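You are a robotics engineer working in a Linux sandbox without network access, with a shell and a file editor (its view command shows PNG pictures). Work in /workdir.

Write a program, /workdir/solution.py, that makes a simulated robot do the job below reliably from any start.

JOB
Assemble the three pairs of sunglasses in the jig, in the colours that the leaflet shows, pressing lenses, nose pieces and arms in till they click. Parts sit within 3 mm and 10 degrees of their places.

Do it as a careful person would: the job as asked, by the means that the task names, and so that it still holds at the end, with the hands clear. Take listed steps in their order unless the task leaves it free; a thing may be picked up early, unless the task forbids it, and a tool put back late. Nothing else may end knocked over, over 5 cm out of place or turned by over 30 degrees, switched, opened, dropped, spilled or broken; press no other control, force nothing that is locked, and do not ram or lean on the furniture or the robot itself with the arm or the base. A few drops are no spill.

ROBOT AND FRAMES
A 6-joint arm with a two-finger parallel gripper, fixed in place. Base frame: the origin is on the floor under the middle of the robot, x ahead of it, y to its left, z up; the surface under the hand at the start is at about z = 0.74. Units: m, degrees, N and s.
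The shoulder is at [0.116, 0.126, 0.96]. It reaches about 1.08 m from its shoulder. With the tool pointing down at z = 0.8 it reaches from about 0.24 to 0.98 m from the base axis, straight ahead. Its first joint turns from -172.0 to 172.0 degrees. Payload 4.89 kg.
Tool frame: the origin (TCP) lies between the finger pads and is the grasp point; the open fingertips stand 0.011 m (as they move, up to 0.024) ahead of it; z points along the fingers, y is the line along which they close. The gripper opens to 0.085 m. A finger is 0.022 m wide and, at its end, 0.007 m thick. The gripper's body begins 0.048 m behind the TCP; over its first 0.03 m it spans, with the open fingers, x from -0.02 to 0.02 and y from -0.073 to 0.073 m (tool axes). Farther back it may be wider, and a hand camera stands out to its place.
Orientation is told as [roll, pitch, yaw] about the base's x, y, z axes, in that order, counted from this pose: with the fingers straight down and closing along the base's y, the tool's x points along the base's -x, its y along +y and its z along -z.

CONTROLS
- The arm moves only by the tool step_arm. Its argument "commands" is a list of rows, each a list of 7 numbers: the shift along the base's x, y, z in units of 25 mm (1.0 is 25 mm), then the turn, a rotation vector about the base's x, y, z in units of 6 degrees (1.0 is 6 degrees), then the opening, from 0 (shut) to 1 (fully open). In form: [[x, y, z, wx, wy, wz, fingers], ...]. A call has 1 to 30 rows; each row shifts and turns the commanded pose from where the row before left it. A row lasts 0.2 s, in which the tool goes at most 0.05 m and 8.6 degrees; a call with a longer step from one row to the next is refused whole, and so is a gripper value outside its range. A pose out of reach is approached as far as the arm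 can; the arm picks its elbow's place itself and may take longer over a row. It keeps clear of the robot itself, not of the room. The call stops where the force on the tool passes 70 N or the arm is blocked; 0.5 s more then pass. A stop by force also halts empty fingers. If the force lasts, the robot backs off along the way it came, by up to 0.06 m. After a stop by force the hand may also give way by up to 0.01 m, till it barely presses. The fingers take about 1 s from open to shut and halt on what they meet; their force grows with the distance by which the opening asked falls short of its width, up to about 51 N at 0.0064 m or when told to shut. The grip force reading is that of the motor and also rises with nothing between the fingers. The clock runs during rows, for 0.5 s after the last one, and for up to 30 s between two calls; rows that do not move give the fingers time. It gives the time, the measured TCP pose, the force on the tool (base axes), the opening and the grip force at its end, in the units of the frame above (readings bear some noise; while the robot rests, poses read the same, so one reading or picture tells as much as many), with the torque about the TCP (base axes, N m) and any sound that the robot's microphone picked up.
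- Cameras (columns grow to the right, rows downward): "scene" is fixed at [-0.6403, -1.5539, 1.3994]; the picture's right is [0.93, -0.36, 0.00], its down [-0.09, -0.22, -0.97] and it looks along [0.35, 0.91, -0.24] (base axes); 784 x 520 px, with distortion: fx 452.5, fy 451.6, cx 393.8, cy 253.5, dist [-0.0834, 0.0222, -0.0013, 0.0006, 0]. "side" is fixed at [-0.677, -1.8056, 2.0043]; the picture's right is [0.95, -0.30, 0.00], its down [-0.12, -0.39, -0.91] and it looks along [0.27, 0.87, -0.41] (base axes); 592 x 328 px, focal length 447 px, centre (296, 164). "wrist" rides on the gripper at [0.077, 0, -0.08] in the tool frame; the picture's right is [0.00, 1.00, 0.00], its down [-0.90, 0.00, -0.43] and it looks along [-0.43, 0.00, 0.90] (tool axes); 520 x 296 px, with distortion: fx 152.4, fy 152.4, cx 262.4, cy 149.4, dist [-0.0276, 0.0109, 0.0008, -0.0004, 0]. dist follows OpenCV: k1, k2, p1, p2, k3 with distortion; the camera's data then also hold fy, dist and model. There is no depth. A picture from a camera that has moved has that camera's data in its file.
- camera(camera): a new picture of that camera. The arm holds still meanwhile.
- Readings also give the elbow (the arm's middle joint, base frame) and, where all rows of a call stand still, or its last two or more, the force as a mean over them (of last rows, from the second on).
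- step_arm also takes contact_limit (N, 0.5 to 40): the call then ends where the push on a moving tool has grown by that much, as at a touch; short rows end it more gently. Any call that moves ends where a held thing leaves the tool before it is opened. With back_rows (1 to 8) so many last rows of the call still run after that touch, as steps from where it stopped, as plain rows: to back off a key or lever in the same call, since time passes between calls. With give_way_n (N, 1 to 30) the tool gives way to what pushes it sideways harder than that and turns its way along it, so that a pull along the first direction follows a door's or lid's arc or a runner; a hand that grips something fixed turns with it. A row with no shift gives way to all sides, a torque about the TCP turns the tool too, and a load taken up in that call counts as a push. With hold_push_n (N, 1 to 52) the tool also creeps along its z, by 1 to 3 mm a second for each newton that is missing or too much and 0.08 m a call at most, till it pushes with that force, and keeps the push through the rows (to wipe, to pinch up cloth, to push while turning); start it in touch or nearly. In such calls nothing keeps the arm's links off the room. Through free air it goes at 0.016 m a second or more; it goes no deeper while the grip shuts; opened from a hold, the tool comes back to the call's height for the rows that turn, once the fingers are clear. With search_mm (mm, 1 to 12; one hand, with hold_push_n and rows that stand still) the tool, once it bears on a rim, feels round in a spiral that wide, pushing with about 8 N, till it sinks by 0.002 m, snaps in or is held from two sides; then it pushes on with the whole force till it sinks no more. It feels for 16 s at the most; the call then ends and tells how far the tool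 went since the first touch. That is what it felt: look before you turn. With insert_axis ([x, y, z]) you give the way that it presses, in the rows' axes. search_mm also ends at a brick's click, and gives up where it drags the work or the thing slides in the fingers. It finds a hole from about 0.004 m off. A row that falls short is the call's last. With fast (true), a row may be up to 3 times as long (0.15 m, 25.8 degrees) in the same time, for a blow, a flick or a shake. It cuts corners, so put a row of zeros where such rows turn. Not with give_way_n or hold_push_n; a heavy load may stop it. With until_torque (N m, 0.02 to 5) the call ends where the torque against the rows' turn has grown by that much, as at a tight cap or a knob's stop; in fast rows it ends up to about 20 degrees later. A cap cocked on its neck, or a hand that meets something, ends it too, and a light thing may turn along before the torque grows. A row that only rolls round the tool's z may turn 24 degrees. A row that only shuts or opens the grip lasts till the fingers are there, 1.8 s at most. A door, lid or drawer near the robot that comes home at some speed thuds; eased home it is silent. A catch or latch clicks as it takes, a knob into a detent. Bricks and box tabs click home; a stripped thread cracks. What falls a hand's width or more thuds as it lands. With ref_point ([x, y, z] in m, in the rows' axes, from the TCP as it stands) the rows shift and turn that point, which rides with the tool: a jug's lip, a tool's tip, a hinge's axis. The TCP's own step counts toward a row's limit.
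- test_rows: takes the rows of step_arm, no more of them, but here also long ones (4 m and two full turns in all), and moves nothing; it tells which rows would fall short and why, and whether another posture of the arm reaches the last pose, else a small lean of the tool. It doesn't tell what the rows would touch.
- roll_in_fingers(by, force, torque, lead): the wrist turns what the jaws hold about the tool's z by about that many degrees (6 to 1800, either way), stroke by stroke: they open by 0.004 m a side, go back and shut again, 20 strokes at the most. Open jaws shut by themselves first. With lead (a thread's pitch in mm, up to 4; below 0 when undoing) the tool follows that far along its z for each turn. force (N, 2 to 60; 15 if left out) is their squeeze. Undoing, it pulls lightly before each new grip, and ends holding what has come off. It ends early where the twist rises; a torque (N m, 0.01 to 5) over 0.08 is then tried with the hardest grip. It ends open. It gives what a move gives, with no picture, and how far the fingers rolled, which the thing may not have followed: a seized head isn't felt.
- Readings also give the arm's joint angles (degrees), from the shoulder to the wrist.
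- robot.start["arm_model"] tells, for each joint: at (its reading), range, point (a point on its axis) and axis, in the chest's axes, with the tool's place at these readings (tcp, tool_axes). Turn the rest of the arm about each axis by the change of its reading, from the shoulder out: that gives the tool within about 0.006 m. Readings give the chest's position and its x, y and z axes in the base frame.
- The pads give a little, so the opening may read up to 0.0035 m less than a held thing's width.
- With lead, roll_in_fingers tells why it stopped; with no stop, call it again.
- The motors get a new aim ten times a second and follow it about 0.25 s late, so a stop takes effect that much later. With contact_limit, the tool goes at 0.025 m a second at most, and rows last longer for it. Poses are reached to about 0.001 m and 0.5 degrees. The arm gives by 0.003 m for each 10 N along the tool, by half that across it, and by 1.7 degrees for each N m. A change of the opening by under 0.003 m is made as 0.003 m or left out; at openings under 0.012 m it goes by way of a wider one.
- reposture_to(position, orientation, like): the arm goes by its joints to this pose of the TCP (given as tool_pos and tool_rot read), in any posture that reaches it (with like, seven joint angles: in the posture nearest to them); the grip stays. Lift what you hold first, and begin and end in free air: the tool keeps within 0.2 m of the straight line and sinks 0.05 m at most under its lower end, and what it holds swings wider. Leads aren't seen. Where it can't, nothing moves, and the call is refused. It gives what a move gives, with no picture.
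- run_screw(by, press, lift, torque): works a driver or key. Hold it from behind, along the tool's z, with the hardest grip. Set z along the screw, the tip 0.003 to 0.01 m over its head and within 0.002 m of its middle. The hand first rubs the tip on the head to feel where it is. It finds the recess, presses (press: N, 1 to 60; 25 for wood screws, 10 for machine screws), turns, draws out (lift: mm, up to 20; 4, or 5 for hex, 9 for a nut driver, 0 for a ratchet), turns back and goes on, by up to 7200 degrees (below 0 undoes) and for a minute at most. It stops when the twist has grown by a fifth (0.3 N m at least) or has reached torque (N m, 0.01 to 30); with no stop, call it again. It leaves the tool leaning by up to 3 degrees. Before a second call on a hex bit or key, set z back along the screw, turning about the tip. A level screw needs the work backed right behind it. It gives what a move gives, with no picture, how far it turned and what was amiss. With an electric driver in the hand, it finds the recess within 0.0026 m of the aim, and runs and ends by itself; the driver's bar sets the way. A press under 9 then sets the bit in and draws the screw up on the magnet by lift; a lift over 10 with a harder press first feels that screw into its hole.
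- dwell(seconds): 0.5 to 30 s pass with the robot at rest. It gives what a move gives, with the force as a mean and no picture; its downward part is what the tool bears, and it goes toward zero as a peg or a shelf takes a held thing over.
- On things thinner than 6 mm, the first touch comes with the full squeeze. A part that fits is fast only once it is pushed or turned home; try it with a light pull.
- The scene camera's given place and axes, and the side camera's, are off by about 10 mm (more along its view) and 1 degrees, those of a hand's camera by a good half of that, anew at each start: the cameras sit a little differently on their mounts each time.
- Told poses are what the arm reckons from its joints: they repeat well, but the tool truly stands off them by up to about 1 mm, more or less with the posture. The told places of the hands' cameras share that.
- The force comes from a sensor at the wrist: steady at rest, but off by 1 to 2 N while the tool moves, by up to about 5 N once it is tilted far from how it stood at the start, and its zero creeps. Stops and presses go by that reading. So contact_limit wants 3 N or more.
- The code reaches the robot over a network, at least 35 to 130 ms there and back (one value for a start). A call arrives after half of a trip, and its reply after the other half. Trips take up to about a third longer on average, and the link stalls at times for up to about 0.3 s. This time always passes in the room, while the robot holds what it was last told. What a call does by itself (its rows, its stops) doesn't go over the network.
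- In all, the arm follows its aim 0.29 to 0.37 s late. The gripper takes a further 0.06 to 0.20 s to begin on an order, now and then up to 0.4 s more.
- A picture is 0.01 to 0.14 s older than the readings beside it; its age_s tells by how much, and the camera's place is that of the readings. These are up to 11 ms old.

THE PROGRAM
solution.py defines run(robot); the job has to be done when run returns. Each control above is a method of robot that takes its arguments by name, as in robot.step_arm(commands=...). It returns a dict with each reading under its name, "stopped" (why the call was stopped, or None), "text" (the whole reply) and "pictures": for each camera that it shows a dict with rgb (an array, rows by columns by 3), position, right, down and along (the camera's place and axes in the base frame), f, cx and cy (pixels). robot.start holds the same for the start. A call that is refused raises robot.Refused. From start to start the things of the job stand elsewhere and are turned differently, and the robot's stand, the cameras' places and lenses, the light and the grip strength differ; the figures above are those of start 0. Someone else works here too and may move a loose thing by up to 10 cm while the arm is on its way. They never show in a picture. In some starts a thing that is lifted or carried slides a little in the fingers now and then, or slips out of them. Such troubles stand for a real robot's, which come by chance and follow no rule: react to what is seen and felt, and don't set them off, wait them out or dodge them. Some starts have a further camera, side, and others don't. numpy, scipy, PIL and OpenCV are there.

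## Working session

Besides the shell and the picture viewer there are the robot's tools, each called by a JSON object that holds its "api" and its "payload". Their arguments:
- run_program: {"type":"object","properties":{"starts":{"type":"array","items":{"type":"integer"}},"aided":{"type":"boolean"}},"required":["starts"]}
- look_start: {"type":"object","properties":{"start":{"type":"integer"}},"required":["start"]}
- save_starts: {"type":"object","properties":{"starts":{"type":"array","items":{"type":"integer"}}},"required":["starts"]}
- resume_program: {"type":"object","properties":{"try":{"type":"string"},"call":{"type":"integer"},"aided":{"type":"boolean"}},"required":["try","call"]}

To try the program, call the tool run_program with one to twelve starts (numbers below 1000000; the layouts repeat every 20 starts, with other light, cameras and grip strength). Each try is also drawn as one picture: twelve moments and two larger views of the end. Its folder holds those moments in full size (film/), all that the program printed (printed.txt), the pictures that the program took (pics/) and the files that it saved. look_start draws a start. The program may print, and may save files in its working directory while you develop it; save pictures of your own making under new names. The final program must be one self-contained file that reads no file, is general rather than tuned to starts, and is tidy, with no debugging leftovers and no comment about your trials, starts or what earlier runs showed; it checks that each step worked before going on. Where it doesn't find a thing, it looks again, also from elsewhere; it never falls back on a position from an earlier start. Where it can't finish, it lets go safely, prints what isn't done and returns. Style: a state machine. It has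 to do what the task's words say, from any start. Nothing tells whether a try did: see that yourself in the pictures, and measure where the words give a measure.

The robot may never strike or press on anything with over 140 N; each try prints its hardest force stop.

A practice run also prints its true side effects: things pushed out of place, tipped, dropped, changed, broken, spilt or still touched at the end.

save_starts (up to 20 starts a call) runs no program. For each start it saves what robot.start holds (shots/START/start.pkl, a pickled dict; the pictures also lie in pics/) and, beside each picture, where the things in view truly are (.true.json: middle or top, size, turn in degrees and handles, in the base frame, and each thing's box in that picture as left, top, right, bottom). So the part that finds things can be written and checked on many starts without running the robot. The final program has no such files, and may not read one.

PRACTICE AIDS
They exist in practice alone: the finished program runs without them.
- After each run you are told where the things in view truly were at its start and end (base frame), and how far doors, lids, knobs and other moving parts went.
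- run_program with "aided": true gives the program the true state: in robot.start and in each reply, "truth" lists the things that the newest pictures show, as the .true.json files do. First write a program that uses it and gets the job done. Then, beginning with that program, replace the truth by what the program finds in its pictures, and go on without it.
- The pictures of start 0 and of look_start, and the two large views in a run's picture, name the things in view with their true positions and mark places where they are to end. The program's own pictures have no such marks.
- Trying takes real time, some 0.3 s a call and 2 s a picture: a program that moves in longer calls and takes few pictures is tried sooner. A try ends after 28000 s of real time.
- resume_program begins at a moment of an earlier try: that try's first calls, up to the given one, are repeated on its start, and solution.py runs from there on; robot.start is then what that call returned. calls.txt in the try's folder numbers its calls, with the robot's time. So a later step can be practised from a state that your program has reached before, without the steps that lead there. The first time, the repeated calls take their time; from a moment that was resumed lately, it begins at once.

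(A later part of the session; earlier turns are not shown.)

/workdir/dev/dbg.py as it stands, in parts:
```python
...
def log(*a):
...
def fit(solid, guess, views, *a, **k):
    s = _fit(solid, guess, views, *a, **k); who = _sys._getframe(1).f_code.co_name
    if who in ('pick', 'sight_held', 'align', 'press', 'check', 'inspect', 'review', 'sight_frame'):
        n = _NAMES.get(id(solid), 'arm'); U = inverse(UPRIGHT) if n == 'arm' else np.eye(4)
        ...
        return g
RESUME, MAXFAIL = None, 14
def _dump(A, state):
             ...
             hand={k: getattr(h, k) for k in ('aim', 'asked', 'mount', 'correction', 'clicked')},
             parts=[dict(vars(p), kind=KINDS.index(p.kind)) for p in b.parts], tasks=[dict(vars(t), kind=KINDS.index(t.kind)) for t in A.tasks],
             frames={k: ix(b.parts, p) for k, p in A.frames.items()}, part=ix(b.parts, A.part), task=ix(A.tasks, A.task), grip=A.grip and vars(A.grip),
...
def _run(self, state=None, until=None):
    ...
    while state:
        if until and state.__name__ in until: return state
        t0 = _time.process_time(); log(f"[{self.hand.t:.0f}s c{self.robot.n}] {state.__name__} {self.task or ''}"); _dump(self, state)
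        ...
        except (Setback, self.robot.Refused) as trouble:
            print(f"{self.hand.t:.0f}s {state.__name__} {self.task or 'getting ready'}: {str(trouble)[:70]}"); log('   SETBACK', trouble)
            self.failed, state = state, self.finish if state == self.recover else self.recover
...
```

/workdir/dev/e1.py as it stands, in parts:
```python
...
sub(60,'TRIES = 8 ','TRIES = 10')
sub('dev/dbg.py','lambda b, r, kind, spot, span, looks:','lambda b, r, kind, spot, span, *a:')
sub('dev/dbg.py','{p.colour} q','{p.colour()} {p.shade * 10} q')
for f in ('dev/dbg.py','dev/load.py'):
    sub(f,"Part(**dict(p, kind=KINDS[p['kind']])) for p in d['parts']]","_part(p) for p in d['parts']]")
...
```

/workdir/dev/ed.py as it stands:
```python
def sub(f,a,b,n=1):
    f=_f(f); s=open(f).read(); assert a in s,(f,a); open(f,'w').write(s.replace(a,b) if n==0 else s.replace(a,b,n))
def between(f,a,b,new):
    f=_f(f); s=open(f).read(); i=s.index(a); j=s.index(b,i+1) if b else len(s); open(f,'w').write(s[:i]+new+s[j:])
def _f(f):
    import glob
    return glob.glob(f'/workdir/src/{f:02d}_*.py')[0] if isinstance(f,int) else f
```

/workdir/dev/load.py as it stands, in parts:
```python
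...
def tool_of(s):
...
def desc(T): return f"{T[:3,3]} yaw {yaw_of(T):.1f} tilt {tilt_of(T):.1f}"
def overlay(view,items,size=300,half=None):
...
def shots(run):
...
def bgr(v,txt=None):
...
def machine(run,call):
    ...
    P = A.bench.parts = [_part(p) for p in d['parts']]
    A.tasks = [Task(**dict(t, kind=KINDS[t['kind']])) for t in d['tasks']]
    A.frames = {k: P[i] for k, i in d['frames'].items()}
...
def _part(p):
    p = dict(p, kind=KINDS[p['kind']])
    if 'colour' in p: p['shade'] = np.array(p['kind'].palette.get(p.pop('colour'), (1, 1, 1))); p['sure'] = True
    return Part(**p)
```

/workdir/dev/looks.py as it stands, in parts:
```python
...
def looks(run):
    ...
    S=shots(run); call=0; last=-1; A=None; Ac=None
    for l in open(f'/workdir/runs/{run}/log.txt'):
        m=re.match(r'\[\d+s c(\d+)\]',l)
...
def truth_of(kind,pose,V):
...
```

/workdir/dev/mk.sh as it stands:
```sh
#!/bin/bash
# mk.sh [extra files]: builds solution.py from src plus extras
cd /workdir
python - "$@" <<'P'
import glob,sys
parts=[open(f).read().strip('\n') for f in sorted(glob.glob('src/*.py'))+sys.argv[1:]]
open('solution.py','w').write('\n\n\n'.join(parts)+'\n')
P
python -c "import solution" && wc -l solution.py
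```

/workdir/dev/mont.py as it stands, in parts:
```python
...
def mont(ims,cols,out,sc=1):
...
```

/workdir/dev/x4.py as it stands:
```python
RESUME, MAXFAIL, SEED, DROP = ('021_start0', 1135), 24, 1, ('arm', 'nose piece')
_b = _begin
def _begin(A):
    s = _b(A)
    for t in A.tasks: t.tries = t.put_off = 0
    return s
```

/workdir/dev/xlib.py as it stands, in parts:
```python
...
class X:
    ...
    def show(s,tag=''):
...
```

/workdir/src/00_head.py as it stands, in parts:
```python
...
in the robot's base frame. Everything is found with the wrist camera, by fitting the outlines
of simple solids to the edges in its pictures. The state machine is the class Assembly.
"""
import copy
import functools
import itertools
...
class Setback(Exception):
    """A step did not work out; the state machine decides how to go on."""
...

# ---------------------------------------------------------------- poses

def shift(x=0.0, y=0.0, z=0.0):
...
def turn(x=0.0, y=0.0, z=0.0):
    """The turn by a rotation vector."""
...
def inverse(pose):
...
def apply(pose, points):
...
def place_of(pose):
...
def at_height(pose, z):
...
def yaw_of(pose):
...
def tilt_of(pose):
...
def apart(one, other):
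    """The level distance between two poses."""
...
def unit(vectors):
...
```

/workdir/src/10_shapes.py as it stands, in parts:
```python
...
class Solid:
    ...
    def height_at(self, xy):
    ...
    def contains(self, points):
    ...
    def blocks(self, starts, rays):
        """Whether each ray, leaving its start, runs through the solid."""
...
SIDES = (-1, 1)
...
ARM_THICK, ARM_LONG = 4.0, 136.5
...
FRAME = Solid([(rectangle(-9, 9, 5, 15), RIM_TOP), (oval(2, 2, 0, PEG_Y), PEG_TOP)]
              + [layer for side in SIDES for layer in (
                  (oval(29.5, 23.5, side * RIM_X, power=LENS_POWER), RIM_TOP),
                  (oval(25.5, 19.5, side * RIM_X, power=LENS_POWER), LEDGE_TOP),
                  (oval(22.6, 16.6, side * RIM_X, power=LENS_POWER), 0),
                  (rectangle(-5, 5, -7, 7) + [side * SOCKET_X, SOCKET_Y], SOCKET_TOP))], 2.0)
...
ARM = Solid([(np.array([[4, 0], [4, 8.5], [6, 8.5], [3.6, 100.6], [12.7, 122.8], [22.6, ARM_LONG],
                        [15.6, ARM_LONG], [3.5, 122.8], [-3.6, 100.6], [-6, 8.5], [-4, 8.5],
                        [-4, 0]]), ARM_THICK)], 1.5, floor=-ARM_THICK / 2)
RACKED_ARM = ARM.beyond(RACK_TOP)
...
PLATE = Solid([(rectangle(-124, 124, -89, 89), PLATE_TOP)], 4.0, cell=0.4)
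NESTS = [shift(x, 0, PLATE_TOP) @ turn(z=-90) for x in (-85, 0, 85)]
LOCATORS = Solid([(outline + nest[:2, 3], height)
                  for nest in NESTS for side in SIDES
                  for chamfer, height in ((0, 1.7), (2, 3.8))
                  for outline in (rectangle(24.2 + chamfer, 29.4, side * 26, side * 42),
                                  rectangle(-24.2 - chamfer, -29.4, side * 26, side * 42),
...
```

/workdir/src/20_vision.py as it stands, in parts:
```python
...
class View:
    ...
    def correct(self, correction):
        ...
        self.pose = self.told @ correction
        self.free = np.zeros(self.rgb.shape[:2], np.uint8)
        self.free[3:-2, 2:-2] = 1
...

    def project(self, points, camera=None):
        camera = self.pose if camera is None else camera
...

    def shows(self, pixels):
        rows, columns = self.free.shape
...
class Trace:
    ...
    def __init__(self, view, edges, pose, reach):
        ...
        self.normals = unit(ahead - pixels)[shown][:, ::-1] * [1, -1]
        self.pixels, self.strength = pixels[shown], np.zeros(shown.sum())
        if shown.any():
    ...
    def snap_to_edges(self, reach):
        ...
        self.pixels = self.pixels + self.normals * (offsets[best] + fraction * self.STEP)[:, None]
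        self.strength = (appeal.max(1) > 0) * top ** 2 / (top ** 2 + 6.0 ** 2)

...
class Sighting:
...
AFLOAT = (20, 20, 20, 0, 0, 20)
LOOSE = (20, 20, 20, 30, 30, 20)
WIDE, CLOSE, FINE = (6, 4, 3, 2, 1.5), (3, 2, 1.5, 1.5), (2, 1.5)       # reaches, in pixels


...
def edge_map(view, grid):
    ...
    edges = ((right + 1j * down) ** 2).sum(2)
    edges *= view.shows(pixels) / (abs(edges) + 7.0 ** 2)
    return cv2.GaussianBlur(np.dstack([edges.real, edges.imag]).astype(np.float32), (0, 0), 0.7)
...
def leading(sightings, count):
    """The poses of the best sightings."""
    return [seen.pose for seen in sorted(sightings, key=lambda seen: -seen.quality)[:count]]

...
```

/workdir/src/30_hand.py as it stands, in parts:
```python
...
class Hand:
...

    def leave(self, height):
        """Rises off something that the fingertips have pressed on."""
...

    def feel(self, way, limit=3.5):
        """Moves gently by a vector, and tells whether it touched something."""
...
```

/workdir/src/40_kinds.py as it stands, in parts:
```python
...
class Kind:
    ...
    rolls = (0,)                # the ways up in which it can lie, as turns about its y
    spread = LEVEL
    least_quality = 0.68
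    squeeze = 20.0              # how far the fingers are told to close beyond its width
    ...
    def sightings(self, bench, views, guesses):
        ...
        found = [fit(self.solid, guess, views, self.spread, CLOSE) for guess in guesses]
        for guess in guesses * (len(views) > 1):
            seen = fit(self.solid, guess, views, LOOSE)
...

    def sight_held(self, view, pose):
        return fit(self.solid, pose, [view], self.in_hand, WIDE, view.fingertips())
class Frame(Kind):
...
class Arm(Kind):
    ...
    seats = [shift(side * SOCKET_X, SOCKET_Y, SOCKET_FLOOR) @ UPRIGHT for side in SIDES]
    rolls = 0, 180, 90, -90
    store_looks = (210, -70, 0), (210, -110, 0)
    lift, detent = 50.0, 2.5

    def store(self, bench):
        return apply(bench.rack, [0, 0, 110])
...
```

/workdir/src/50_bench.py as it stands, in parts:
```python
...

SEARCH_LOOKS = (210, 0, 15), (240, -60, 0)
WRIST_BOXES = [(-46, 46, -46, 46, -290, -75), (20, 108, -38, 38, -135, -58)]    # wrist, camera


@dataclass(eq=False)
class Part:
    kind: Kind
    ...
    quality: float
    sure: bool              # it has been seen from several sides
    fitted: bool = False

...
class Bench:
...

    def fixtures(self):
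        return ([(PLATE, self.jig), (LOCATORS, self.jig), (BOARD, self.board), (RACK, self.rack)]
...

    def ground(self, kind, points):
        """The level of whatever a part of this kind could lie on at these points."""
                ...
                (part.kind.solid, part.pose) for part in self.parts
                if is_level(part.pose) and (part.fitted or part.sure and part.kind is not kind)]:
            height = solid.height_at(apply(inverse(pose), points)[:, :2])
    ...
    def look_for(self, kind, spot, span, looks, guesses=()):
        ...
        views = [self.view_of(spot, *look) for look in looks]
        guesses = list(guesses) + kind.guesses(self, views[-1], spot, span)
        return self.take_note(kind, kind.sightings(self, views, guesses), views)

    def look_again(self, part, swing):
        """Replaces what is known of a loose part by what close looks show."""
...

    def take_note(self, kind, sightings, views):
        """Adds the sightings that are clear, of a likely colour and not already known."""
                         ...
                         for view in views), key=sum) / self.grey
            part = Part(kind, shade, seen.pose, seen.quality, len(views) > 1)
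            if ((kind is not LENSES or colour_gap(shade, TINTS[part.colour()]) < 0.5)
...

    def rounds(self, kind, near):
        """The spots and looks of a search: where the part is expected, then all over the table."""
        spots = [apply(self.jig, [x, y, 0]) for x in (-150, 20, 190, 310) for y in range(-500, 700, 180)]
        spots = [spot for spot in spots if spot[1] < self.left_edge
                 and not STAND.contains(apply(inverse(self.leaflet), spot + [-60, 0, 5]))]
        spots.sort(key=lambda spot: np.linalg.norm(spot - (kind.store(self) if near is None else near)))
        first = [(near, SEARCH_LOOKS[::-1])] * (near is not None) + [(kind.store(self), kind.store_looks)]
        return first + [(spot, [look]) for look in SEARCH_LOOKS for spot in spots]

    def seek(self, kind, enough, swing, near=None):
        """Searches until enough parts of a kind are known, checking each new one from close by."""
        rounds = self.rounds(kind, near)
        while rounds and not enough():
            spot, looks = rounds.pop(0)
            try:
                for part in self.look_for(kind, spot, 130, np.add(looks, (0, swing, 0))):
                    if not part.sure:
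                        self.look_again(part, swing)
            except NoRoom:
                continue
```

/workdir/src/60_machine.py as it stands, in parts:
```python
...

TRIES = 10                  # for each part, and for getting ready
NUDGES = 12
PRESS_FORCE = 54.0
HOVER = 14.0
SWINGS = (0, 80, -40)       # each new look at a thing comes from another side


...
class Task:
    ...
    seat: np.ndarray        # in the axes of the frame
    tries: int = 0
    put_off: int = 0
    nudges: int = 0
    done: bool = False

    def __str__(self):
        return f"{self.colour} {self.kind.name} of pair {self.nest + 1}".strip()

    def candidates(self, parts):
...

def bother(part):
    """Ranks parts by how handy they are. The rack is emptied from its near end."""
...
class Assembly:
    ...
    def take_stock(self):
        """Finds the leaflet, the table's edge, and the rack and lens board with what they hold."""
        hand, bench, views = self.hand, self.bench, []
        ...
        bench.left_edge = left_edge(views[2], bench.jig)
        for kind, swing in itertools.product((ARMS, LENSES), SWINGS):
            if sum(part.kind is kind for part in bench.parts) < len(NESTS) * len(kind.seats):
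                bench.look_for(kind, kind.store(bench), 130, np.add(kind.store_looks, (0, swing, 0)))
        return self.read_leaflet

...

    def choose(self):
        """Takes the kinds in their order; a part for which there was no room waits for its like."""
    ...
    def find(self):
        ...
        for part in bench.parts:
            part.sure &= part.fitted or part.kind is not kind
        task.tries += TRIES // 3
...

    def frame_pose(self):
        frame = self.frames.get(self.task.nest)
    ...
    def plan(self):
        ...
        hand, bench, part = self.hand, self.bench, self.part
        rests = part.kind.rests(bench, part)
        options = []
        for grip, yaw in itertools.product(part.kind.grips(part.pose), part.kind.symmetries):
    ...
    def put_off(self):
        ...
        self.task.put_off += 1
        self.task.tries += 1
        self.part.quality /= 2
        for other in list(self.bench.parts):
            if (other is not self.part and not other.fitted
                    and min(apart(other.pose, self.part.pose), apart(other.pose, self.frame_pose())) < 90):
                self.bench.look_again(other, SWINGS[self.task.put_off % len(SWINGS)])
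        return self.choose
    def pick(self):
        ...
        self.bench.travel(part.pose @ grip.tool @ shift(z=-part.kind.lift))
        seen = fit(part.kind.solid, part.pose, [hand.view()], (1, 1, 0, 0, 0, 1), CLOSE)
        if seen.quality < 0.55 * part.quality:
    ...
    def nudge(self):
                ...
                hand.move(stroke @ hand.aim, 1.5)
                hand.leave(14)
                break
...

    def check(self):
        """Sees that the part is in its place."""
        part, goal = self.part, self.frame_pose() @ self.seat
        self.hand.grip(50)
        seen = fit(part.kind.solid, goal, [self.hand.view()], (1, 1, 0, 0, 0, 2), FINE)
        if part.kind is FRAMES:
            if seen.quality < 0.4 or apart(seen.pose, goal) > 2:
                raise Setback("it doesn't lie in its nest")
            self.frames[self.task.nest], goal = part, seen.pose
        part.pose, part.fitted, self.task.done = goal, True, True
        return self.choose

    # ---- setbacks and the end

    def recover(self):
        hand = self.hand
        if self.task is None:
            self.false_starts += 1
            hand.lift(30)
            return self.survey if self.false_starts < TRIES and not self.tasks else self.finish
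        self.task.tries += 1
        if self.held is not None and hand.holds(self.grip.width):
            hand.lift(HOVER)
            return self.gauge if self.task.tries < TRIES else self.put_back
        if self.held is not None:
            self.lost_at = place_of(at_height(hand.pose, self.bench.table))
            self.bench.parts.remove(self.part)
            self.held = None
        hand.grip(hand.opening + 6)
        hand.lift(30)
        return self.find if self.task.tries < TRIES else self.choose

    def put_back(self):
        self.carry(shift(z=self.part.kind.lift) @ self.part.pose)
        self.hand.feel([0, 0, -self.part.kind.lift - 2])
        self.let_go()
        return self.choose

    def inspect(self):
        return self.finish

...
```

```bash
cd /workdir && python - <<'E'
import sys; sys.path.insert(0,'dev')
from ed import *
sub(50,"    sure: bool              # it has been seen from several sides\n","")
sub(50,"part.fitted or part.sure and part.kind is not kind","part.fitted or part.kind is not kind")
sub(50,"seen.quality, len(views) > 1)","seen.quality)")
sub(50,"SEARCH_LOOKS = (210, 0, 15), (240, -60, 0)\n","SEARCH_LOOKS = (240, -60, 0), (210, 0, 15)\nSWINGS = (0, 80, -40)       # each new look at a thing comes from another side\n")
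sub(60,"SWINGS = (0, 80, -40)       # each new look at a thing comes from another side\n","")
between(50,"    def look_again","    def take_note",'''    def look_again(self, part, attempt):
        """Replaces what is known of a loose part by what close looks show."""
        self.parts.remove(part)
        looks = swung(part.kind.close_looks(part.pose), attempt)
        return self.look_for(part.kind, part.middle(), 24, looks, [part.pose])

''')
sub(50,'''@dataclass(eq=False)
class Part''','''def swung(looks, attempt):
    return np.add(looks, (0, SWINGS[attempt % len(SWINGS)], 0))


@dataclass(eq=False)
class Part''')
between(50,"    def rounds",None,'''    def rounds(self, kind, near):
        """The spots and looks of a search of the whole table, beginning where the part may be."""
        store = kind.store(self)
        spots = [apply(self.jig, [x, y, 0]) for x in (-150, 20, 190, 310) for y in range(-500, 700, 180)]
        spots = [spot for spot in spots if spot[1] < self.left_edge
                 and not STAND.contains(apply(inverse(self.leaflet), spot + [-60, 0, 5]))]
        quick = ([(near, SEARCH_LOOKS)] * (near is not None)
                 + [(store, swung(kind.store_looks, attempt)) for attempt in range(len(SWINGS))]
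                 + [(spot, SEARCH_LOOKS[1:]) for spot in spots])
        thorough = [(spot, SEARCH_LOOKS) for spot in spots]
        start = store if near is None else near
        return [stop for stops in (quick, thorough)
                for stop in sorted(stops, key=lambda stop: np.linalg.norm(stop[0] - start))]

    def seek(self, kind, enough, attempt=0, near=None):
        """Searches until enough(parts of this kind), checking doubtful finds from close by."""
        for spot, looks in self.rounds(kind, near):
            with contextlib.suppress(NoRoom):
                for part in self.look_for(kind, spot, 130, swung(looks, attempt)):
                    if len(looks) == 1 or part.quality < kind.least_quality + 0.05:
                        self.look_again(part, attempt)
            if enough(self.loose(kind)):
                return True
        return False

    def loose(self, kind):
        return [part for part in self.parts if part.kind is kind and not part.fitted]

    def forget(self, parts):
        self.parts = [part for part in self.parts if part not in parts]
''')
sub(0,"import copy\n","import contextlib\nimport copy\n")
between(60,"    tries: int = 0","    def __str__",'''    tries: int = 0
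    vain_searches: int = 0
    put_off: int = 0
    nudges: int = 0
    fitted: Part = None
    done: bool = False

''')
between(60,"def bother","class Assembly","")
between(60,"        for kind, swing in itertools.product((ARMS","        return self.read_leaflet",'''        for kind in (ARMS, LENSES, FRAMES, NOSES):
            bench.seek(kind, lambda parts: len(parts) >= len(NESTS) * len(kind.seats))
''')
sub(60,"the table's edge, and the rack and lens board with what they hold.","the table's edge, the rack, the lens board and all the parts.")
between(60,"    def choose","    def frame_pose",'''    def open_tasks(self):
        return [task for task in self.tasks if not task.done and task.tries < TRIES
                and task.vain_searches < SEARCHES and (task.kind is FRAMES or task.nest in self.frames)]

    def supplied(self, task, parts):
        """Whether there are parts for a task and for all that are like it."""
        like = [other for other in self.open_tasks() if (other.kind, other.colour) == (task.kind, task.colour)]
        return len(task.candidates(parts)) >= len(like)

    def rank(self, part):
        """What has fallen onto the jig is taken first; the rack is emptied from its near end."""
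        if is_standing(part.pose):
            return part.pose[0, 3] + 1000 * (part.quality < part.kind.least_quality)
        body = apply(inverse(self.bench.jig) @ part.pose, part.kind.solid.body)
        return tilt_of(part.pose) / 100 - part.quality - PLATE.height_at(body[:, :2]).max()

    def choose(self):
        """Takes the kinds in their order; a part for which there was no room waits for its like."""
        tasks, parts = self.open_tasks(), self.bench.parts
        if not tasks:
            return self.inspect
        self.task = min(tasks, key=lambda task: (
            KINDS.index(task.kind), self.supplied(task, parts), -task.vain_searches, task.put_off,
            min(map(self.rank, task.candidates(parts)), default=0)))
        self.bench.lenience = 0.06 * self.task.vain_searches
        return self.locate if self.supplied(self.task, parts) else self.search

    def search(self):
        """Looks for a part that is missing. Failing that, all of its kind are looked for anew."""
        bench, task = self.bench, self.task
        if not bench.seek(task.kind, lambda parts: self.supplied(task, parts),
                          task.vain_searches, self.lost_at):
            print(f"{task}: it is not to be found")
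            task.vain_searches += 1
            bench.forget([part for part in bench.loose(task.kind) if not is_standing(part.pose)])
        return self.choose

    def locate(self):
        """Looks closely at the handiest part."""
        likely = min(self.task.candidates(self.bench.parts), key=self.rank)
        self.lost_at = likely.middle()
        seen = self.task.candidates(self.bench.look_again(likely, self.task.tries))
        if not seen:
            raise Setback("it is no longer where it was")
        self.part = min(seen, key=self.rank)
        return self.plan

''')
sub(60,"NUDGES = 12\n","SEARCHES = 3\nNUDGES = 12\n")
sub(60,"        rests = part.kind.rests(bench, part)\n","        bench.forget([self.task.fitted])\n        rests = [rest for rest in part.kind.rests(bench, part) if bench.vacant(part, rest)]\n")
sub(60,"look_again(other, SWINGS[self.task.put_off % len(SWINGS)])","look_again(other, self.task.put_off)")
sub(60,'''        self.task.tries += 1
        return self.find if self.task.tries < TRIES else self.choose

    def let_go''','''        self.task.tries += 1
        return self.choose

    def let_go''')
between(60,"    def check(self)",None,'''    def check(self):
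        """A part that has clicked is home; a frame, which doesn't click, has to be seen in its nest."""
        task, part, pose = self.task, self.part, self.frame_pose() @ self.seat
        if part.kind is FRAMES:
            self.hand.grip(50)
            seen = fit(FRAME, pose, [self.hand.view()], (1, 1, 0, 0, 0, 2), FINE)
            if seen.quality < 0.4 or apart(seen.pose, pose) > 2:
                raise Setback("it doesn't lie in its nest")
            self.frames[task.nest], pose = part, seen.pose
        part.pose, part.fitted, task.fitted, task.done = pose, True, part, True
        self.lost_at = None
        return self.choose

    # ---- setbacks and the end

    def recover(self):
        """Gets the hand free, and goes on with the part if it is still held."""
        hand = self.hand
        if self.task is None:
            self.false_starts += 1
            hand.back_off(30)
            return self.survey if self.false_starts < TRIES and not self.tasks else self.finish
        self.task.tries += 1
        if self.held is not None and hand.holds(self.grip.width):
            hand.back_off(HOVER)
            return self.gauge if self.task.tries < TRIES else self.put_back
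        if self.held is not None:
            self.lost_at = place_of(at_height(hand.pose, self.bench.table))
            self.bench.forget([self.part])
            self.held = None
        hand.grip(hand.opening + 6)
        hand.back_off(30)
        return self.choose

    def put_back(self):
        """Gives up on the held part, and sets it down where it was taken or else straight below."""
        with contextlib.suppress(Setback):
            self.carry(shift(z=self.part.kind.lift) @ self.part.pose)
        self.hand.feel([0, 0, self.bench.table - self.hand.pose[2, 3]])
        self.let_go()
        return self.choose

    def inspect(self):
        """Looks the finished pairs over, and goes back for any part that is not in its place."""
        self.task, bench = None, self.bench
        views = [bench.view_of(apply(bench.jig, [0, 0, 40]), *look) for look in INSPECTION_LOOKS]
        for task in self.tasks:
            if task.done and max(fit(task.kind.solid, task.fitted.pose, [view], STEADY, FINE).quality
                                 for view in views) < 0.3:
                print(f"{task}: it is not in its place")
                task.done, task.tries = False, task.tries + 1
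        return self.choose if self.open_tasks() else self.finish

    def finish(self):
        self.hand.back_off(max(0, self.bench.table + 280 - self.hand.pose[2, 3]))
        undone = [str(task) for task in self.tasks if not task.done]
        if self.tasks and not undone:
            print("All three pairs are assembled.")
        else:
            print("Not done:", ", ".join(undone) or "the whole job")


def run(robot):
    Assembly(robot).run()
''')
sub(60,"HOVER = 14.0\n","HOVER = 14.0\nINSPECTION_LOOKS = (260, 0, -5), (260, -70, -5)\n")
sub(60,"TRIES = 10 ","TRIES = 16 ")
sub(20,"LOOSE = (20, 20, 20, 30, 30, 20)\n","LOOSE = (20, 20, 20, 30, 30, 20)\nSTEADY = (1, 1, 0, 0, 0, 1)\n")
sub(60,"(1, 1, 0, 0, 0, 1), CLOSE","STEADY, CLOSE")
sub(60,"(1, 1, 0, 0, 0, 2), FINE","STEADY, FINE")
sub(60,"{self.task or 'getting ready'}","{self.task or state.__name__}")
between(30,"    def leave","    def feel(",'''    def back_off(self, height):
        """Rises off something that the hand has pressed on or run into."""
        goal = shift(z=height) @ self.aim
        if not self.move(goal, 8.0):
            self.move(goal, 8.0)

''')
sub(60,"hand.leave(","hand.back_off(",0)
for f in ('dev/dbg.py','dev/load.py'):
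    sub(f,"; p['sure'] = True","\n    p.pop('sure', 0)")
    sub(f,"A.tasks = [Task(**dict(t, kind=KINDS[t['kind']])) for t in d['tasks']]","A.tasks = [Task(**dict(t, kind=KINDS[t['kind']], fitted=_fitted(t, P, A.bench))) for t in d['tasks']]")
    open(f,'a').write('''def _fitted(t, P, b):
    return min((p for p in P if p.kind is KINDS[t['kind']]), key=lambda p: apart(p.pose, b.jig @ NESTS[t['nest']] @ t['seat'])) if t['done'] else None
''')
sub('dev/dbg.py',"dict(vars(t), kind=KINDS.index(t.kind))","dict(vars(t), kind=KINDS.index(t.kind), fitted=None)")
sub('dev/dbg.py',"'inspect', 'review'","'<genexpr>', 'review'")
E
cat > dev/t8.py <<'E'
from looks import *
# usage: t8 run lo hi  : replays looks and prints what is noted
lo,hi=int(sys.argv[2]),int(sys.argv[3])
for b,kind,spot,span,V in looks(sys.argv[1]):
    if not lo<=V[-1].n<=hi: continue
    t=time.time(); keep=b.parts; b.parts=[p for p in keep if p.fitted or p.kind is not kind]; b.lenience=float(sys.argv[4]) if len(sys.argv)>4 else 0
    g=kind.guesses(b,V[-1],spot,span); t1=time.time()
    N=b.take_note(kind,kind.sightings(b,V,g),V); b.parts=keep
    print(V[-1].n,kind.name,spot.round(),span,len(V),f'{t1-t:.1f}+{time.time()-t1:.1f}s',*[f"| {p.colour()} q{p.quality:.2f} t{tilt_of(p.pose):.0f} e{truth_of(kind,p.pose,V)[0]:.1f}" for p in N],flush=True)
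E
python dev/t8.py 027_start0 225 300 0.06
```

```text
225 arm [ 656. -331.  764.] 24 3 1.2+1.1s | red q0.83 t4 e1.7
227 arm [ 600. -488.  813.] 24 2 0.0+0.1s
229 arm [ 656. -331.  764.] 130 2 3.1+1.4s | red q0.82 t4 e1.2
231 arm [ 655. -331.  771.] 130 2 3.1+1.4s | red q0.81 t5 e1.2
233 arm [ 700. -500.  850.] 130 2 0.0+0.2s
234 arm [ 724. -350.  740.] 130 1 3.1+0.3s | red q0.91 t0 e5.4
237 arm [ 662. -340.  764.] 24 3 1.2+1.5s | red q0.81 t0 e1.2
238 arm [ 554. -350.  740.] 130 1 3.2+0.3s | red q0.87 t0 e6.5 | white q0.66 t87 e79.6
241 arm [ 585. -128.  748.] 24 3 1.5+1.2s
244 arm [ 774. -125.  758.] 24 3 1.3+1.8s
247 arm [ 687. -124.  758.] 24 3 1.3+1.8s
250 arm [ 657. -315.  764.] 24 3 1.3+1.8s | red q0.67 t1 e1.1
253 arm [ 654. -287.  751.] 24 3 1.3+1.5s
255 arm [ 657. -315.  764.] 130 2 3.1+1.4s | red q0.80 t3 e1.3
257 arm [ 700. -500.  850.] 130 2 0.0+0.2s
259 arm [ 700. -500.  850.] 130 2 0.0+0.2s
260 arm [ 724. -540.  740.] 130 1 3.1+0.4s | white q0.66 t20 e221.5 | white q0.64 t90 e97.1 | white q0.64 t31 e211.4
261 arm [ 554. -540.  740.] 130 1 3.1+0.3s | white q0.73 t90 e229.7 | white q0.71 t87 e220.8 | white q0.69 t87 e107.6
262 arm [ 724. -350.  740.] 130 1 3.1+0.3s | red q0.88 t0 e5.5
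263 arm [ 894. -541.  740.] 130 1 3.0+0.3s
266 arm [ 800. -349.  750.] 24 3 1.2+1.5s
269 arm [1007. -275.  742.] 24 3 1.2+0.5s
272 arm [1092. -336.  742.] 24 3 1.3+1.0s
275 arm [ 781. -520.  742.] 24 3 1.2+0.5s
276 arm [ 554. -350.  740.] 130 1 3.1+0.3s | red q0.90 t0 e6.1 | white q0.67 t87 e81.4 | white q0.67 t21 e93.5
277 arm [ 894. -351.  740.] 130 1 3.2+0.2s
280 arm [1109. -325.  742.] 24 3 1.3+1.2s
283 arm [ 812. -356.  751.] 24 3 1.2+1.3s
284 arm [ 725. -160.  740.] 130 1 3.1+0.3s | black q0.65 t79 e65.5 | white q0.64 t90 e35.4
285 arm [ 555. -160.  740.] 130 1 3.2+0.3s | white q0.72 t19 e92.8 | white q0.69 t87 e41.6 | white q0.67 t87 e170.5
288 arm [ 668. -348.  750.] 24 3 1.2+1.5s | red q0.84 t3 e1.4
289 arm [ 895. -161.  740.] 130 1 3.1+0.2s | white q0.64 t0 e248.6
292 arm [1161.   -3.  742.] 24 3 1.1+0.9s
295 arm [805.  -8. 760.] 24 3 1.1+1.1s
298 arm [735. -33. 760.] 24 3 1.2+2.0s
```

```bash
cd /workdir && cat > dev/t7.py <<'E'
from looks import *
A=machine('027_start0',1898); b=A.bench; b.parts=[p for p in b.parts if p.fitted]
S=shots('027_start0')
def V(k):
    s=S[k]; v=View(s['pic'],tool_of(s),s['opening']*1000,s['corr']); v.truth=s['truth']; return v
ims=[]
for n,spot in ((260,[724,-540,740]),(261,[554,-540,740])):
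    v=V(n)
    for roll in (90,-90):
        F=sorted(search(ARM,v,shift(*spot[:2],762),(130,130),*ARMS.raster,roll),key=lambda s:-s.quality)
        print(roll,[(i,round(float(s.quality),2),int(truth_of(ARMS,s.pose,[v])[0]),int(yaw_of(s.pose))) for i,s in enumerate(F[:60]) if truth_of(ARMS,s.pose,[v])[0]<25 or i in(0,12)])
    g=ARMS.guesses(b,v,np.array(spot),130)
    for p in g:
        if truth_of(ARMS,p,[v])[0]<30: print(desc(p),truth_of(ARMS,p,[v]),fit(ARM,p,[v],LEVEL,CLOSE).quality,fit(ARM,p,[V(260),V(261)],LOOSE).quality)
p=shift(672,-564,768)@turn(z=168)@turn(x=-12)@turn(y=90)@shift(-8.4,-68.3); s=fit(ARM,p,[V(260),V(261)],LOOSE); print(s.quality,desc(s.pose),desc(b.settled(ARMS,s.pose)))
mont([overlay(V(n),[(ARM,s.pose)],450) for n in (260,261)],2,'v/a.png',1)
E
python dev/t7.py
```

```text
90 [(0, 0.81, 108, 90), (12, 0.28, 164, -69)]
-90 [(0, 0.81, 107, 90), (12, 0.28, 164, -69)]
90 [(0, 0.8, 109, -90), (8, 0.43, 18, 141), (9, 0.42, 24, 150), (12, 0.31, 258, 174)]
-90 [(0, 0.8, 108, -90), (8, 0.43, 12, 141), (9, 0.42, 20, 150), (12, 0.31, 258, 174)]
[ 734.21 -517.66  781.49] yaw 136.6 tilt 65.8 (np.float64(19.50197026006663), 'white arm', 102) 0.3790431155403674 0.36612803195514065
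0.8856368894309414 [ 685.23 -501.63  789.9 ] yaw 168.0 tilt 83.5 [ 687.04 -501.98  788.31] yaw 166.4 tilt 76.1
```

View /workdir/v/a.png

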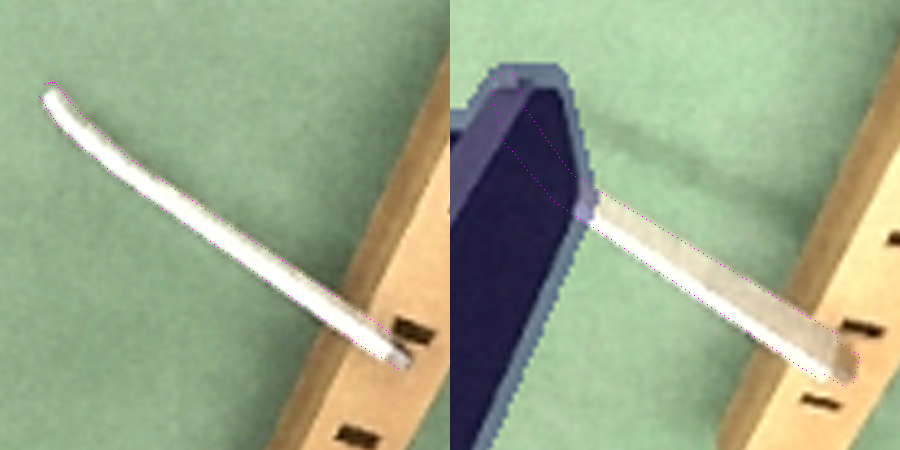

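```bash
cd /workdir && python - <<'E'
import sys; sys.path.insert(0,'dev')
from ed import *
sub(40,"    rolls = 0, 180, 90, -90\n","    rolls = 0, 180\n")
between(40,"        for guess in guesses * (len(views) > 1):","    def sight_held",'''        if len(views) == 1:
            return found
        slanted = [fit(self.solid, guess, views, LOOSE) for guess in guesses]
        for count in (4, 1):
            slanted += [fit(self.solid, pose @ mistake, views, LOOSE, WIDE)
                        for pose in leading(slanted, count) for mistake in self.mistakes]
        for seen in slanted:
            edge = apply(seen.pose, self.solid.points)
            if (-5 < min(edge[:, 2] - bench.ground(self, edge)) < 7
                    and max((seen.pose @ turn(y=-roll))[2, 2] for roll in self.rolls + self.tumbles) > 0.6):
                found.append(Sighting(seen.pose, seen.quality - 0.08))
        return found

''')
sub(40,"    spread = LEVEL\n","    tumbles = ()\n    mistakes = ()               # changes of its pose that leave its outline much the same\n    spread = LEVEL\n")
sub(40,"    rolls = 0, 180\n",'''    rolls = 0, 180
    tumbles = 90, -90
    mistakes = [end @ turn(y=roll) for end in (np.eye(4), shift(y=ARM_LONG) @ turn(z=180))
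                for roll in range(0, 360, 90)]
''')
E
cat > dev/t7.py <<'E'
from looks import *
for b,kind,spot,span,V in looks('027_start0'):
    if kind is not ARMS or len(V)<2 or np.linalg.norm(spot-[672,-564,768])>span+50 or spot[2]>800: continue
    t=time.time(); keep=b.parts; b.parts=[p for p in keep if p.fitted or p.kind is not kind]; b.lenience=0.12
    g=kind.guesses(b,V[-1],spot,span); t1=time.time()
    N=b.take_note(kind,kind.sightings(b,V,g),V); b.parts=keep
    print(V[-1].n,kind.name,spot.round(),span,len(V),f'{t1-t:.1f}+{time.time()-t1:.1f}s',*[f"| {p.colour()} q{p.quality:.2f} t{tilt_of(p.pose):.0f} e{truth_of(kind,p.pose,V)[0]:.1f}" for p in N],flush=True)
E
python dev/t7.py
```

```text
176 arm [ 671. -551.  766.] 24 3 0.6+3.4s | white q0.69 t83 e17.9
180 arm [ 656. -438.  746.] 130 2 1.5+2.9s | white q0.67 t51 e22.5 | black q0.59 t62 e89.8
201 arm [ 690. -580.  742.] 24 3 0.6+3.4s | white q0.79 t84 e2.3
```

```bash
cd /workdir && python - <<'E'
import sys; sys.path.insert(0,'dev')
from ed import *
between(40,"            if (-5 < min(edge","                found.append",'''            if -5 < min(edge[:, 2] - bench.ground(self, edge)) < 7 and not is_standing(seen.pose):
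''')
sub(40,"    tumbles = ()\n","")
between(40,"    tumbles = 90","    store_looks",'''    mistakes = [shift(y=y) for y in (-14, -7, 7, 14)] + [
        end @ turn(y=roll) for end in (np.eye(4), shift(y=ARM_LONG) @ turn(z=180)) for roll in (0, 90, 180, 270)]
''')
sub(40,"for count in (4, 1):","for count in (3, 1, 1):")
E
python dev/t7.py
```

```text
176 arm [ 671. -551.  766.] 24 3 0.6+4.5s | white q0.85 t85 e1.3
180 arm [ 656. -438.  746.] 130 2 1.5+3.9s | black q0.59 t62 e89.8
201 arm [ 690. -580.  742.] 24 3 0.6+4.5s | white q0.84 t84 e1.3
```

```bash
cd /workdir && cat > dev/t6.py <<'E'
from looks import *
for b,kind,spot,span,V in looks('027_start0'):
    if V[-1].n!=180: continue
    b.parts=[p for p in b.parts if p.fitted or p.kind is not kind]
    g=kind.guesses(b,V[-1],spot,span)
    S=sorted([fit(ARM,p,V,LOOSE) for p in g],key=lambda s:-s.quality)
    print([(round(float(s.quality),2),int(truth_of(kind,s.pose,V)[0])) for s in S])
    for s in S[:8]:
        q=[]
        for k in range(3):
            s=best_fit(ARM,[s.pose@m for m in kind.mistakes],V,LOOSE,WIDE); q+=[round(float(s.quality),2),int(truth_of(kind,s.pose,V)[0])]
        print(q)
    mont([bgr(v) for v in V],2,'v/a.png',1.3); break
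E
python dev/t6.py
```

```text
[(0.65, 94), (0.65, 84), (0.63, 82), (0.59, 14), (0.58, 113), (0.56, 83), (0.53, 11), (0.52, 109), (0.51, 3), (0.48, 7), (0.48, 12), (0.47, 15), (0.47, 79), (0.46, 22), (0.44, 8), (0.4, 83), (0.39, 88), (0.39, 82), (0.38, 69), (0.36, 90), (0.35, 86), (0.33, 96), (0.3, 111), (0.3, 123)]
[0.66, 98, 0.7, 104, 0.68, 96]
[0.69, 81, 0.72, 84, 0.72, 85]
[0.72, 85, 0.7, 80, 0.7, 80]
[0.8, 5, 0.8, 5, 0.79, 5]
[0.61, 117, 0.6, 116, 0.64, 116]
[0.69, 84, 0.72, 87, 0.72, 85]
[0.71, 15, 0.78, 3, 0.88, 2]
[0.75, 111, 0.75, 110, 0.69, 104]Traceback (most recent call last):
  File "/workdir/dev/t6.py", line 13, in <module>
    mont([bgr(v) for v in V],2,'v/a.png',1.3); break
          ~~~^^^
  File "/workdir/dev/load.py", line 33, in bgr
    im=v.rgb[...,::-1].clip(0,255).astype(np.uint8).copy(); cv2.putText(im,txt or f"{v.n} {v.tag}",(3,12),0,0.4,(255,0,255),1); return im
                                                                                           ^^^^^
AttributeError: 'View' object has no attribute 'tag'
```

View /workdir/v/a.png

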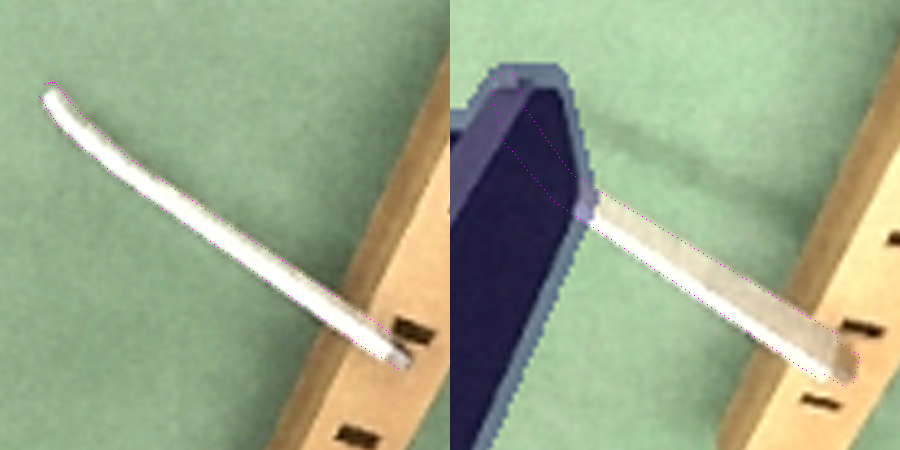

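```bash
cd /workdir && python - <<'E'
import sys; sys.path.insert(0,'dev')
from ed import *
sub(20,"self.free = np.zeros(self.rgb.shape[:2], np.uint8)","self.free = np.zeros(self.rgb.shape[:2], np.float32)")
sub(20,'''    def project(''','''    def discount(self, points):
        """Gives less weight to the pixels along edges that are known to be of something else."""
        known = np.zeros_like(self.free)
        for pixel in np.round(self.project(points)).astype(int).tolist():
            cv2.circle(known, pixel, 2, 0.5, -1)
        self.free = np.minimum(self.free, 1 - known)

    def project(''')
between(20,"    def shows(","# ------",'''    def weights(self, pixels):
        rows, columns = self.free.shape
        cells = np.round(pixels).astype(int)
        return self.free[cells[..., 1].clip(0, rows - 1), cells[..., 0].clip(0, columns - 1)]

    def shows(self, pixels):
        return self.weights(pixels) > 0


''')
sub(20,"pixels[shown], np.zeros(shown.sum())","pixels[shown], view.weights(pixels[shown])")
sub(20,"self.strength = (appeal","self.strength *= (appeal")
sub(20,"edges *= view.shows(pixels)","edges *= view.weights(pixels)")
sub(50,'''        guesses = list(guesses) + kind.guesses(self, views[-1], spot, span)
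''','''        return self.find_in(views, kind, spot, span, guesses)

    def find_in(self, views, kind, spot, span, guesses=()):
        if kind is ARMS:        # any long edge looks much like one
            for view, (solid, pose) in itertools.product(views, self.blocks()):
                view.discount(apply(pose, solid.points))
        guesses = list(guesses) + kind.guesses(self, views[-1], spot, span)
''')
between(50,"    def fixtures","    def ground",'''    def blocks(self):
        return [(PLATE, self.jig), (BOARD, self.board), (RACK, self.rack)]

    def fixtures(self):
        return self.blocks() + [(LOCATORS, self.jig)] + [(POST, post) for post in self.posts()]

''')
for f in ('dev/t7.py','dev/t8.py'):
    sub(f,"g=kind.guesses(b,V[-1],spot,span); ","")
    sub(f,"b.take_note(kind,kind.sightings(b,V,g),V)","b.find_in(V,kind,spot,span)")
E
python dev/t7.py; python dev/t8.py 027_start0 140 200 0.06
```

```text
176 arm [ 671. -551.  766.] 24 3 0.0+4.8s | white q0.81 t85 e1.3
180 arm [ 656. -438.  746.] 130 2 0.0+4.9s | white q0.68 t57 e5.8
201 arm [ 690. -580.  742.] 24 3 0.0+5.1s | white q0.82 t84 e1.3
142 arm [ 719. -510.  813.] 24 2 0.0+0.1s | red q0.80 t90 e1.4 | white q0.79 t90 e1.3 | black q0.78 t90 e1.3
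148 arm [ 640. -510.  813.] 24 2 0.0+0.1s | black q0.88 t90 e1.5 | white q0.83 t90 e1.4
152 arm [ 760. -511.  813.] 24 2 0.0+0.1s | black q0.80 t90 e1.3 | black q0.79 t90 e1.3
158 arm [ 680. -510.  813.] 24 2 0.0+0.1s | white q0.75 t90 e1.4
161 arm [ 800. -511.  813.] 24 2 0.0+0.1s | white q0.85 t90 e1.3
167 arm [ 700. -500.  850.] 130 2 0.0+0.2s
169 arm [ 700. -500.  850.] 130 2 0.0+0.2s
170 arm [ 724. -540.  740.] 130 1 0.0+1.7s | white q0.62 t32 e13.9
173 arm [ 656. -438.  746.] 24 3 0.0+5.1s
176 arm [ 671. -551.  766.] 24 3 0.0+4.8s | white q0.81 t85 e1.3
178 arm [ 600. -510.  813.] 24 2 0.0+0.1s
180 arm [ 656. -438.  746.] 130 2 0.0+5.1s | white q0.68 t57 e5.8
181 arm [ 554. -540.  740.] 130 1 0.0+1.6s
184 arm [ 457. -406.  742.] 24 3 0.0+4.7s
187 arm [ 457. -717.  742.] 24 3 0.0+4.8s | white q0.76 t81 e244.4
188 arm [ 724. -350.  740.] 130 1 0.0+1.6s
191 arm [ 620. -142.  756.] 24 3 0.0+5.3s | black q0.79 t0 e0.6
195 arm [ 656. -314.  764.] 24 3 0.0+4.4s | black q0.88 t0 e1.0
198 arm [ 812. -131.  758.] 24 3 0.0+5.4s
```

```bash
cd /workdir && python - <<'E'
import sys; sys.path.insert(0,'dev')
from ed import *
between(40,'''        return ([fit(RACKED_ARM''',"    def sight_held",'''        racked = [fit(RACKED_ARM, guess, views, (0.2, 0.2, 0, 2, 2, 2), CLOSE)
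                  for guess in guesses if is_standing(guess)]
        lying = super().sightings(bench, views, [guess for guess in guesses if not is_standing(guess)])
        return racked + [Sighting(seen.pose, seen.quality - 0.15 * self.is_border(seen.pose, views))
                         for seen in lying]

    def is_border(self, pose, views):
        """Whether a supposed arm parts two unlike surfaces, as the rim of a table does."""
        spine, gaps = apply(pose, [(0, y, 0) for y in range(10, 100, 5)]), []
        for view in views:
            across = 11 * unit(np.cross(spine - place_of(view.pose), pose[:3, 1]))
            gaps += map(colour_gap, *(view.colours(view.project(spine + side * across)) for side in SIDES))
        return np.percentile(gaps, 25) > 0.15

''')
E
python dev/t8.py 027_start0 169 262 0.12 | grep "|"
```

```text
170 arm [ 724. -540.  740.] 130 1 0.0+1.5s | white q0.62 t32 e13.9
176 arm [ 671. -551.  766.] 24 3 0.0+4.7s | white q0.81 t85 e1.3
180 arm [ 656. -438.  746.] 130 2 0.0+5.3s | white q0.68 t57 e5.8
187 arm [ 457. -717.  742.] 24 3 0.0+5.1s | white q0.61 t81 e244.4
191 arm [ 620. -142.  756.] 24 3 0.0+5.6s | black q0.79 t0 e0.6
195 arm [ 656. -314.  764.] 24 3 0.0+4.6s | black q0.88 t0 e1.0
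201 arm [ 690. -580.  742.] 24 3 0.0+5.3s | white q0.82 t84 e1.3
218 arm [690. -13. 750.] 24 3 0.0+5.1s | red q0.85 t6 e0.9
221 arm [680.   2. 748.] 24 3 0.0+4.7s | red q0.79 t6 e0.8
225 arm [ 656. -331.  764.] 24 3 0.0+4.9s | red q0.82 t4 e1.6
229 arm [ 656. -331.  764.] 130 2 0.0+5.0s | red q0.80 t4 e1.1
231 arm [ 655. -331.  771.] 130 2 0.0+5.0s | red q0.79 t3 e0.8
234 arm [ 724. -350.  740.] 130 1 0.0+1.8s | red q0.87 t0 e5.4
237 arm [ 662. -340.  764.] 24 3 0.0+4.9s | red q0.80 t0 e1.2
238 arm [ 554. -350.  740.] 130 1 0.0+1.6s | red q0.87 t0 e6.5
250 arm [ 657. -315.  764.] 24 3 0.0+5.5s | red q0.68 t22 e5.5
255 arm [ 657. -315.  764.] 130 2 0.0+4.9s | red q0.79 t3 e1.1
260 arm [ 724. -540.  740.] 130 1 0.0+1.7s | white q0.61 t20 e221.6
262 arm [ 724. -350.  740.] 130 1 0.0+1.6s | red q0.85 t0 e5.5
```

```bash
cd /workdir && python - <<'E'
import sys; sys.path.insert(0,'dev')
from ed import *
sub('dev/dbg.py',"        if until and state","        if self.hand.t > MAXT: break\n        if until and state")
sub('dev/dbg.py',"RESUME, MAXFAIL = None, 14","RESUME, MAXFAIL, MAXT = None, 14, 3500")
E
cat > dev/brief.py <<'E'
# brief.py run [from_call] : the log without routine lines
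import sys,glob,re
for run in sorted(glob.glob(f'/workdir/runs/{sys.argv[1]}')):
    lo=int(sys.argv[2]) if len(sys.argv)>2 else 0; hi=int(sys.argv[3]) if len(sys.argv)>3 else 1e9
    print('==',run.split('/')[-1]); line=''; task=None; c=0
    for l in open(run+'/log.txt'):
        m=re.match(r'\[(\d+)s c(\d+)\] (\w+) (.*)',l)
        if m:
            c=int(m[2])
            if not lo<=c<=hi: continue
            if m[3]=='choose':
                if line and not re.search(r': locate plan pick gauge align set_in (review press )?check $',line): print(line)
                line=''; continue
            if not line: line=f'{m[1]}s c{c} {m[4]}: '.replace(' of pair','')
            line+=m[3]+' '
        elif lo<=c<=hi and 'SETBACK' in l: line+='<'+l.strip()[8:60]+'> '
    print(line)
E
dev/mk.sh dev/dbg.py dev/x4.py dev/drop.py
```

```text
1854 solution.py
```

{"api": "resume_program", "payload": {"try": "021_start0", "call": 1135, "aided": true}}

```text
start 0: the program ran to its end; ended at 3650 s after 1301 calls; force stops 0; side effects: none; picture: runs/028_start0/film.png
truly, at the start (base frame, m): black frame middle [0.517, 0.097, 0.747], turned -91.0 degrees; red frame middle [0.656, 0.114, 0.747], turned 25.0 degrees; white frame middle [0.851, 0.084, 0.747], turned 99.0 degrees; green lens middle [0.647, -0.308, 0.749], turned -90.0 degrees; green lens middle [0.702, -0.392, 0.763], turned -93.0 degrees; brown lens middle [0.616, -0.396, 0.763], turned -97.0 degrees; brown lens middle [0.785, -0.322, 0.763], turned -90.0 degrees; blue lens middle [0.708, -0.315, 0.763], turned -98.0 degrees; blue lens middle [0.789, -0.388, 0.763], turned -88.0 degrees; nose piece middle [0.629, 0.316, 0.745], turned 172.0 degrees; nose piece middle [0.61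, 0.367, 0.745], turned -48.0 degrees; nose piece middle [0.862, -0.021, 0.745], turned 60.0 degrees; black arm middle [0.76, -0.511, 0.814], turned 0.0 degrees; black arm middle [0.64, -0.511, 0.814], turned 0.0 degrees; red arm middle [0.6, -0.511, 0.814], turned 0.0 degrees; red arm middle [0.72, -0.511, 0.814], turned 0.0 degrees
truly, at the end (base frame, m): black frame middle [0.791, -0.119, 0.757], turned -90.0 degrees; red frame middle [0.705, -0.119, 0.757], turned -90.0 degrees; white frame middle [0.619, -0.12, 0.757], turned -90.0 degrees; green lens middle [0.791, -0.153, 0.754], turned -89.0 degrees; green lens middle [0.791, -0.085, 0.754], turned -90.0 degrees; brown lens middle [0.705, -0.085, 0.754], turned -88.0 degrees; brown lens middle [0.705, -0.153, 0.754], turned -88.0 degrees; blue lens middle [0.62, -0.086, 0.754], turned -90.0 degrees; blue lens middle [0.619, -0.154, 0.754], turned -90.0 degrees; black arm middle [0.76, -0.511, 0.814], turned 0.0 degrees; black arm middle [0.791, -0.053, 0.823], turned -90.0 degrees; red arm middle [0.705, -0.053, 0.823], turned -90.0 degrees; red arm middle [0.722, -0.505, 0.815], turned 0.0 degrees; white arm middle [0.62, -0.053, 0.823], turned -90.0 degrees; white arm middle [0.8, -0.511, 0.814], turned 0.0 degrees
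1245s locate nose piece of pair 3: it is no longer where it was
1282s align nose piece of pair 3: DROPPED
1391s align nose piece of pair 1: DROPPED
1487s align red arm of pair 2: DROPPED
1701s align black arm of pair 3: DROPPED
2082s locate black arm of pair 3: it is no longer where it was
2171s gauge white arm of pair 1: DROPPED
2276s align red arm of pair 2: DROPPED
red arm of pair 2: it is not to be found
3018s locate red arm of pair 2: it is no longer where it was
red arm of pair 2: it is not to be found
```

```bash
cd /workdir; python dev/brief.py '028*'
```

```text
== 028_start0
1234s c1135 nose piece 3: locate <it is no longer where it was> recover 
1248s c1146 nose piece 3: search 
1254s c1152 nose piece 3: locate plan pick gauge align <DROPPED> recover 
1285s c1173 nose piece 3: search 
1362s c1231 nose piece 1: locate plan pick gauge align <DROPPED> recover 
1394s c1252 nose piece 1: search 
1448s c1296 red arm 2: locate plan pick gauge align <DROPPED> recover 
1490s c1318 red arm 2: search 
1497s c1324 red arm 2: locate plan pick gauge set_aside 
1548s c1345 red arm 2: locate plan pick gauge set_aside 
1660s c1403 black arm 3: locate plan pick gauge align <DROPPED> recover 
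1704s c1425 black arm 3: search 
1965s c1564 black arm 3: locate plan pick gauge set_aside 
2019s c1585 black arm 3: locate plan pick gauge set_aside 
2075s c1612 black arm 3: locate <it is no longer where it was> recover 
2085s c1619 black arm 3: search 
2143s c1659 white arm 1: locate plan pick gauge <DROPPED> recover 
2174s c1675 white arm 1: search 
2238s c1714 red arm 2: locate plan pick gauge align <DROPPED> recover 
2279s c1736 red arm 2: search 
2894s c2042 red arm 2: search 
2909s c2049 red arm 2: locate plan pick gauge set_aside 
2958s c2070 red arm 2: locate plan pick gauge set_aside 
3011s c2096 red arm 2: locate <it is no longer where it was> recover 
3021s c2103 red arm 2: search 
```

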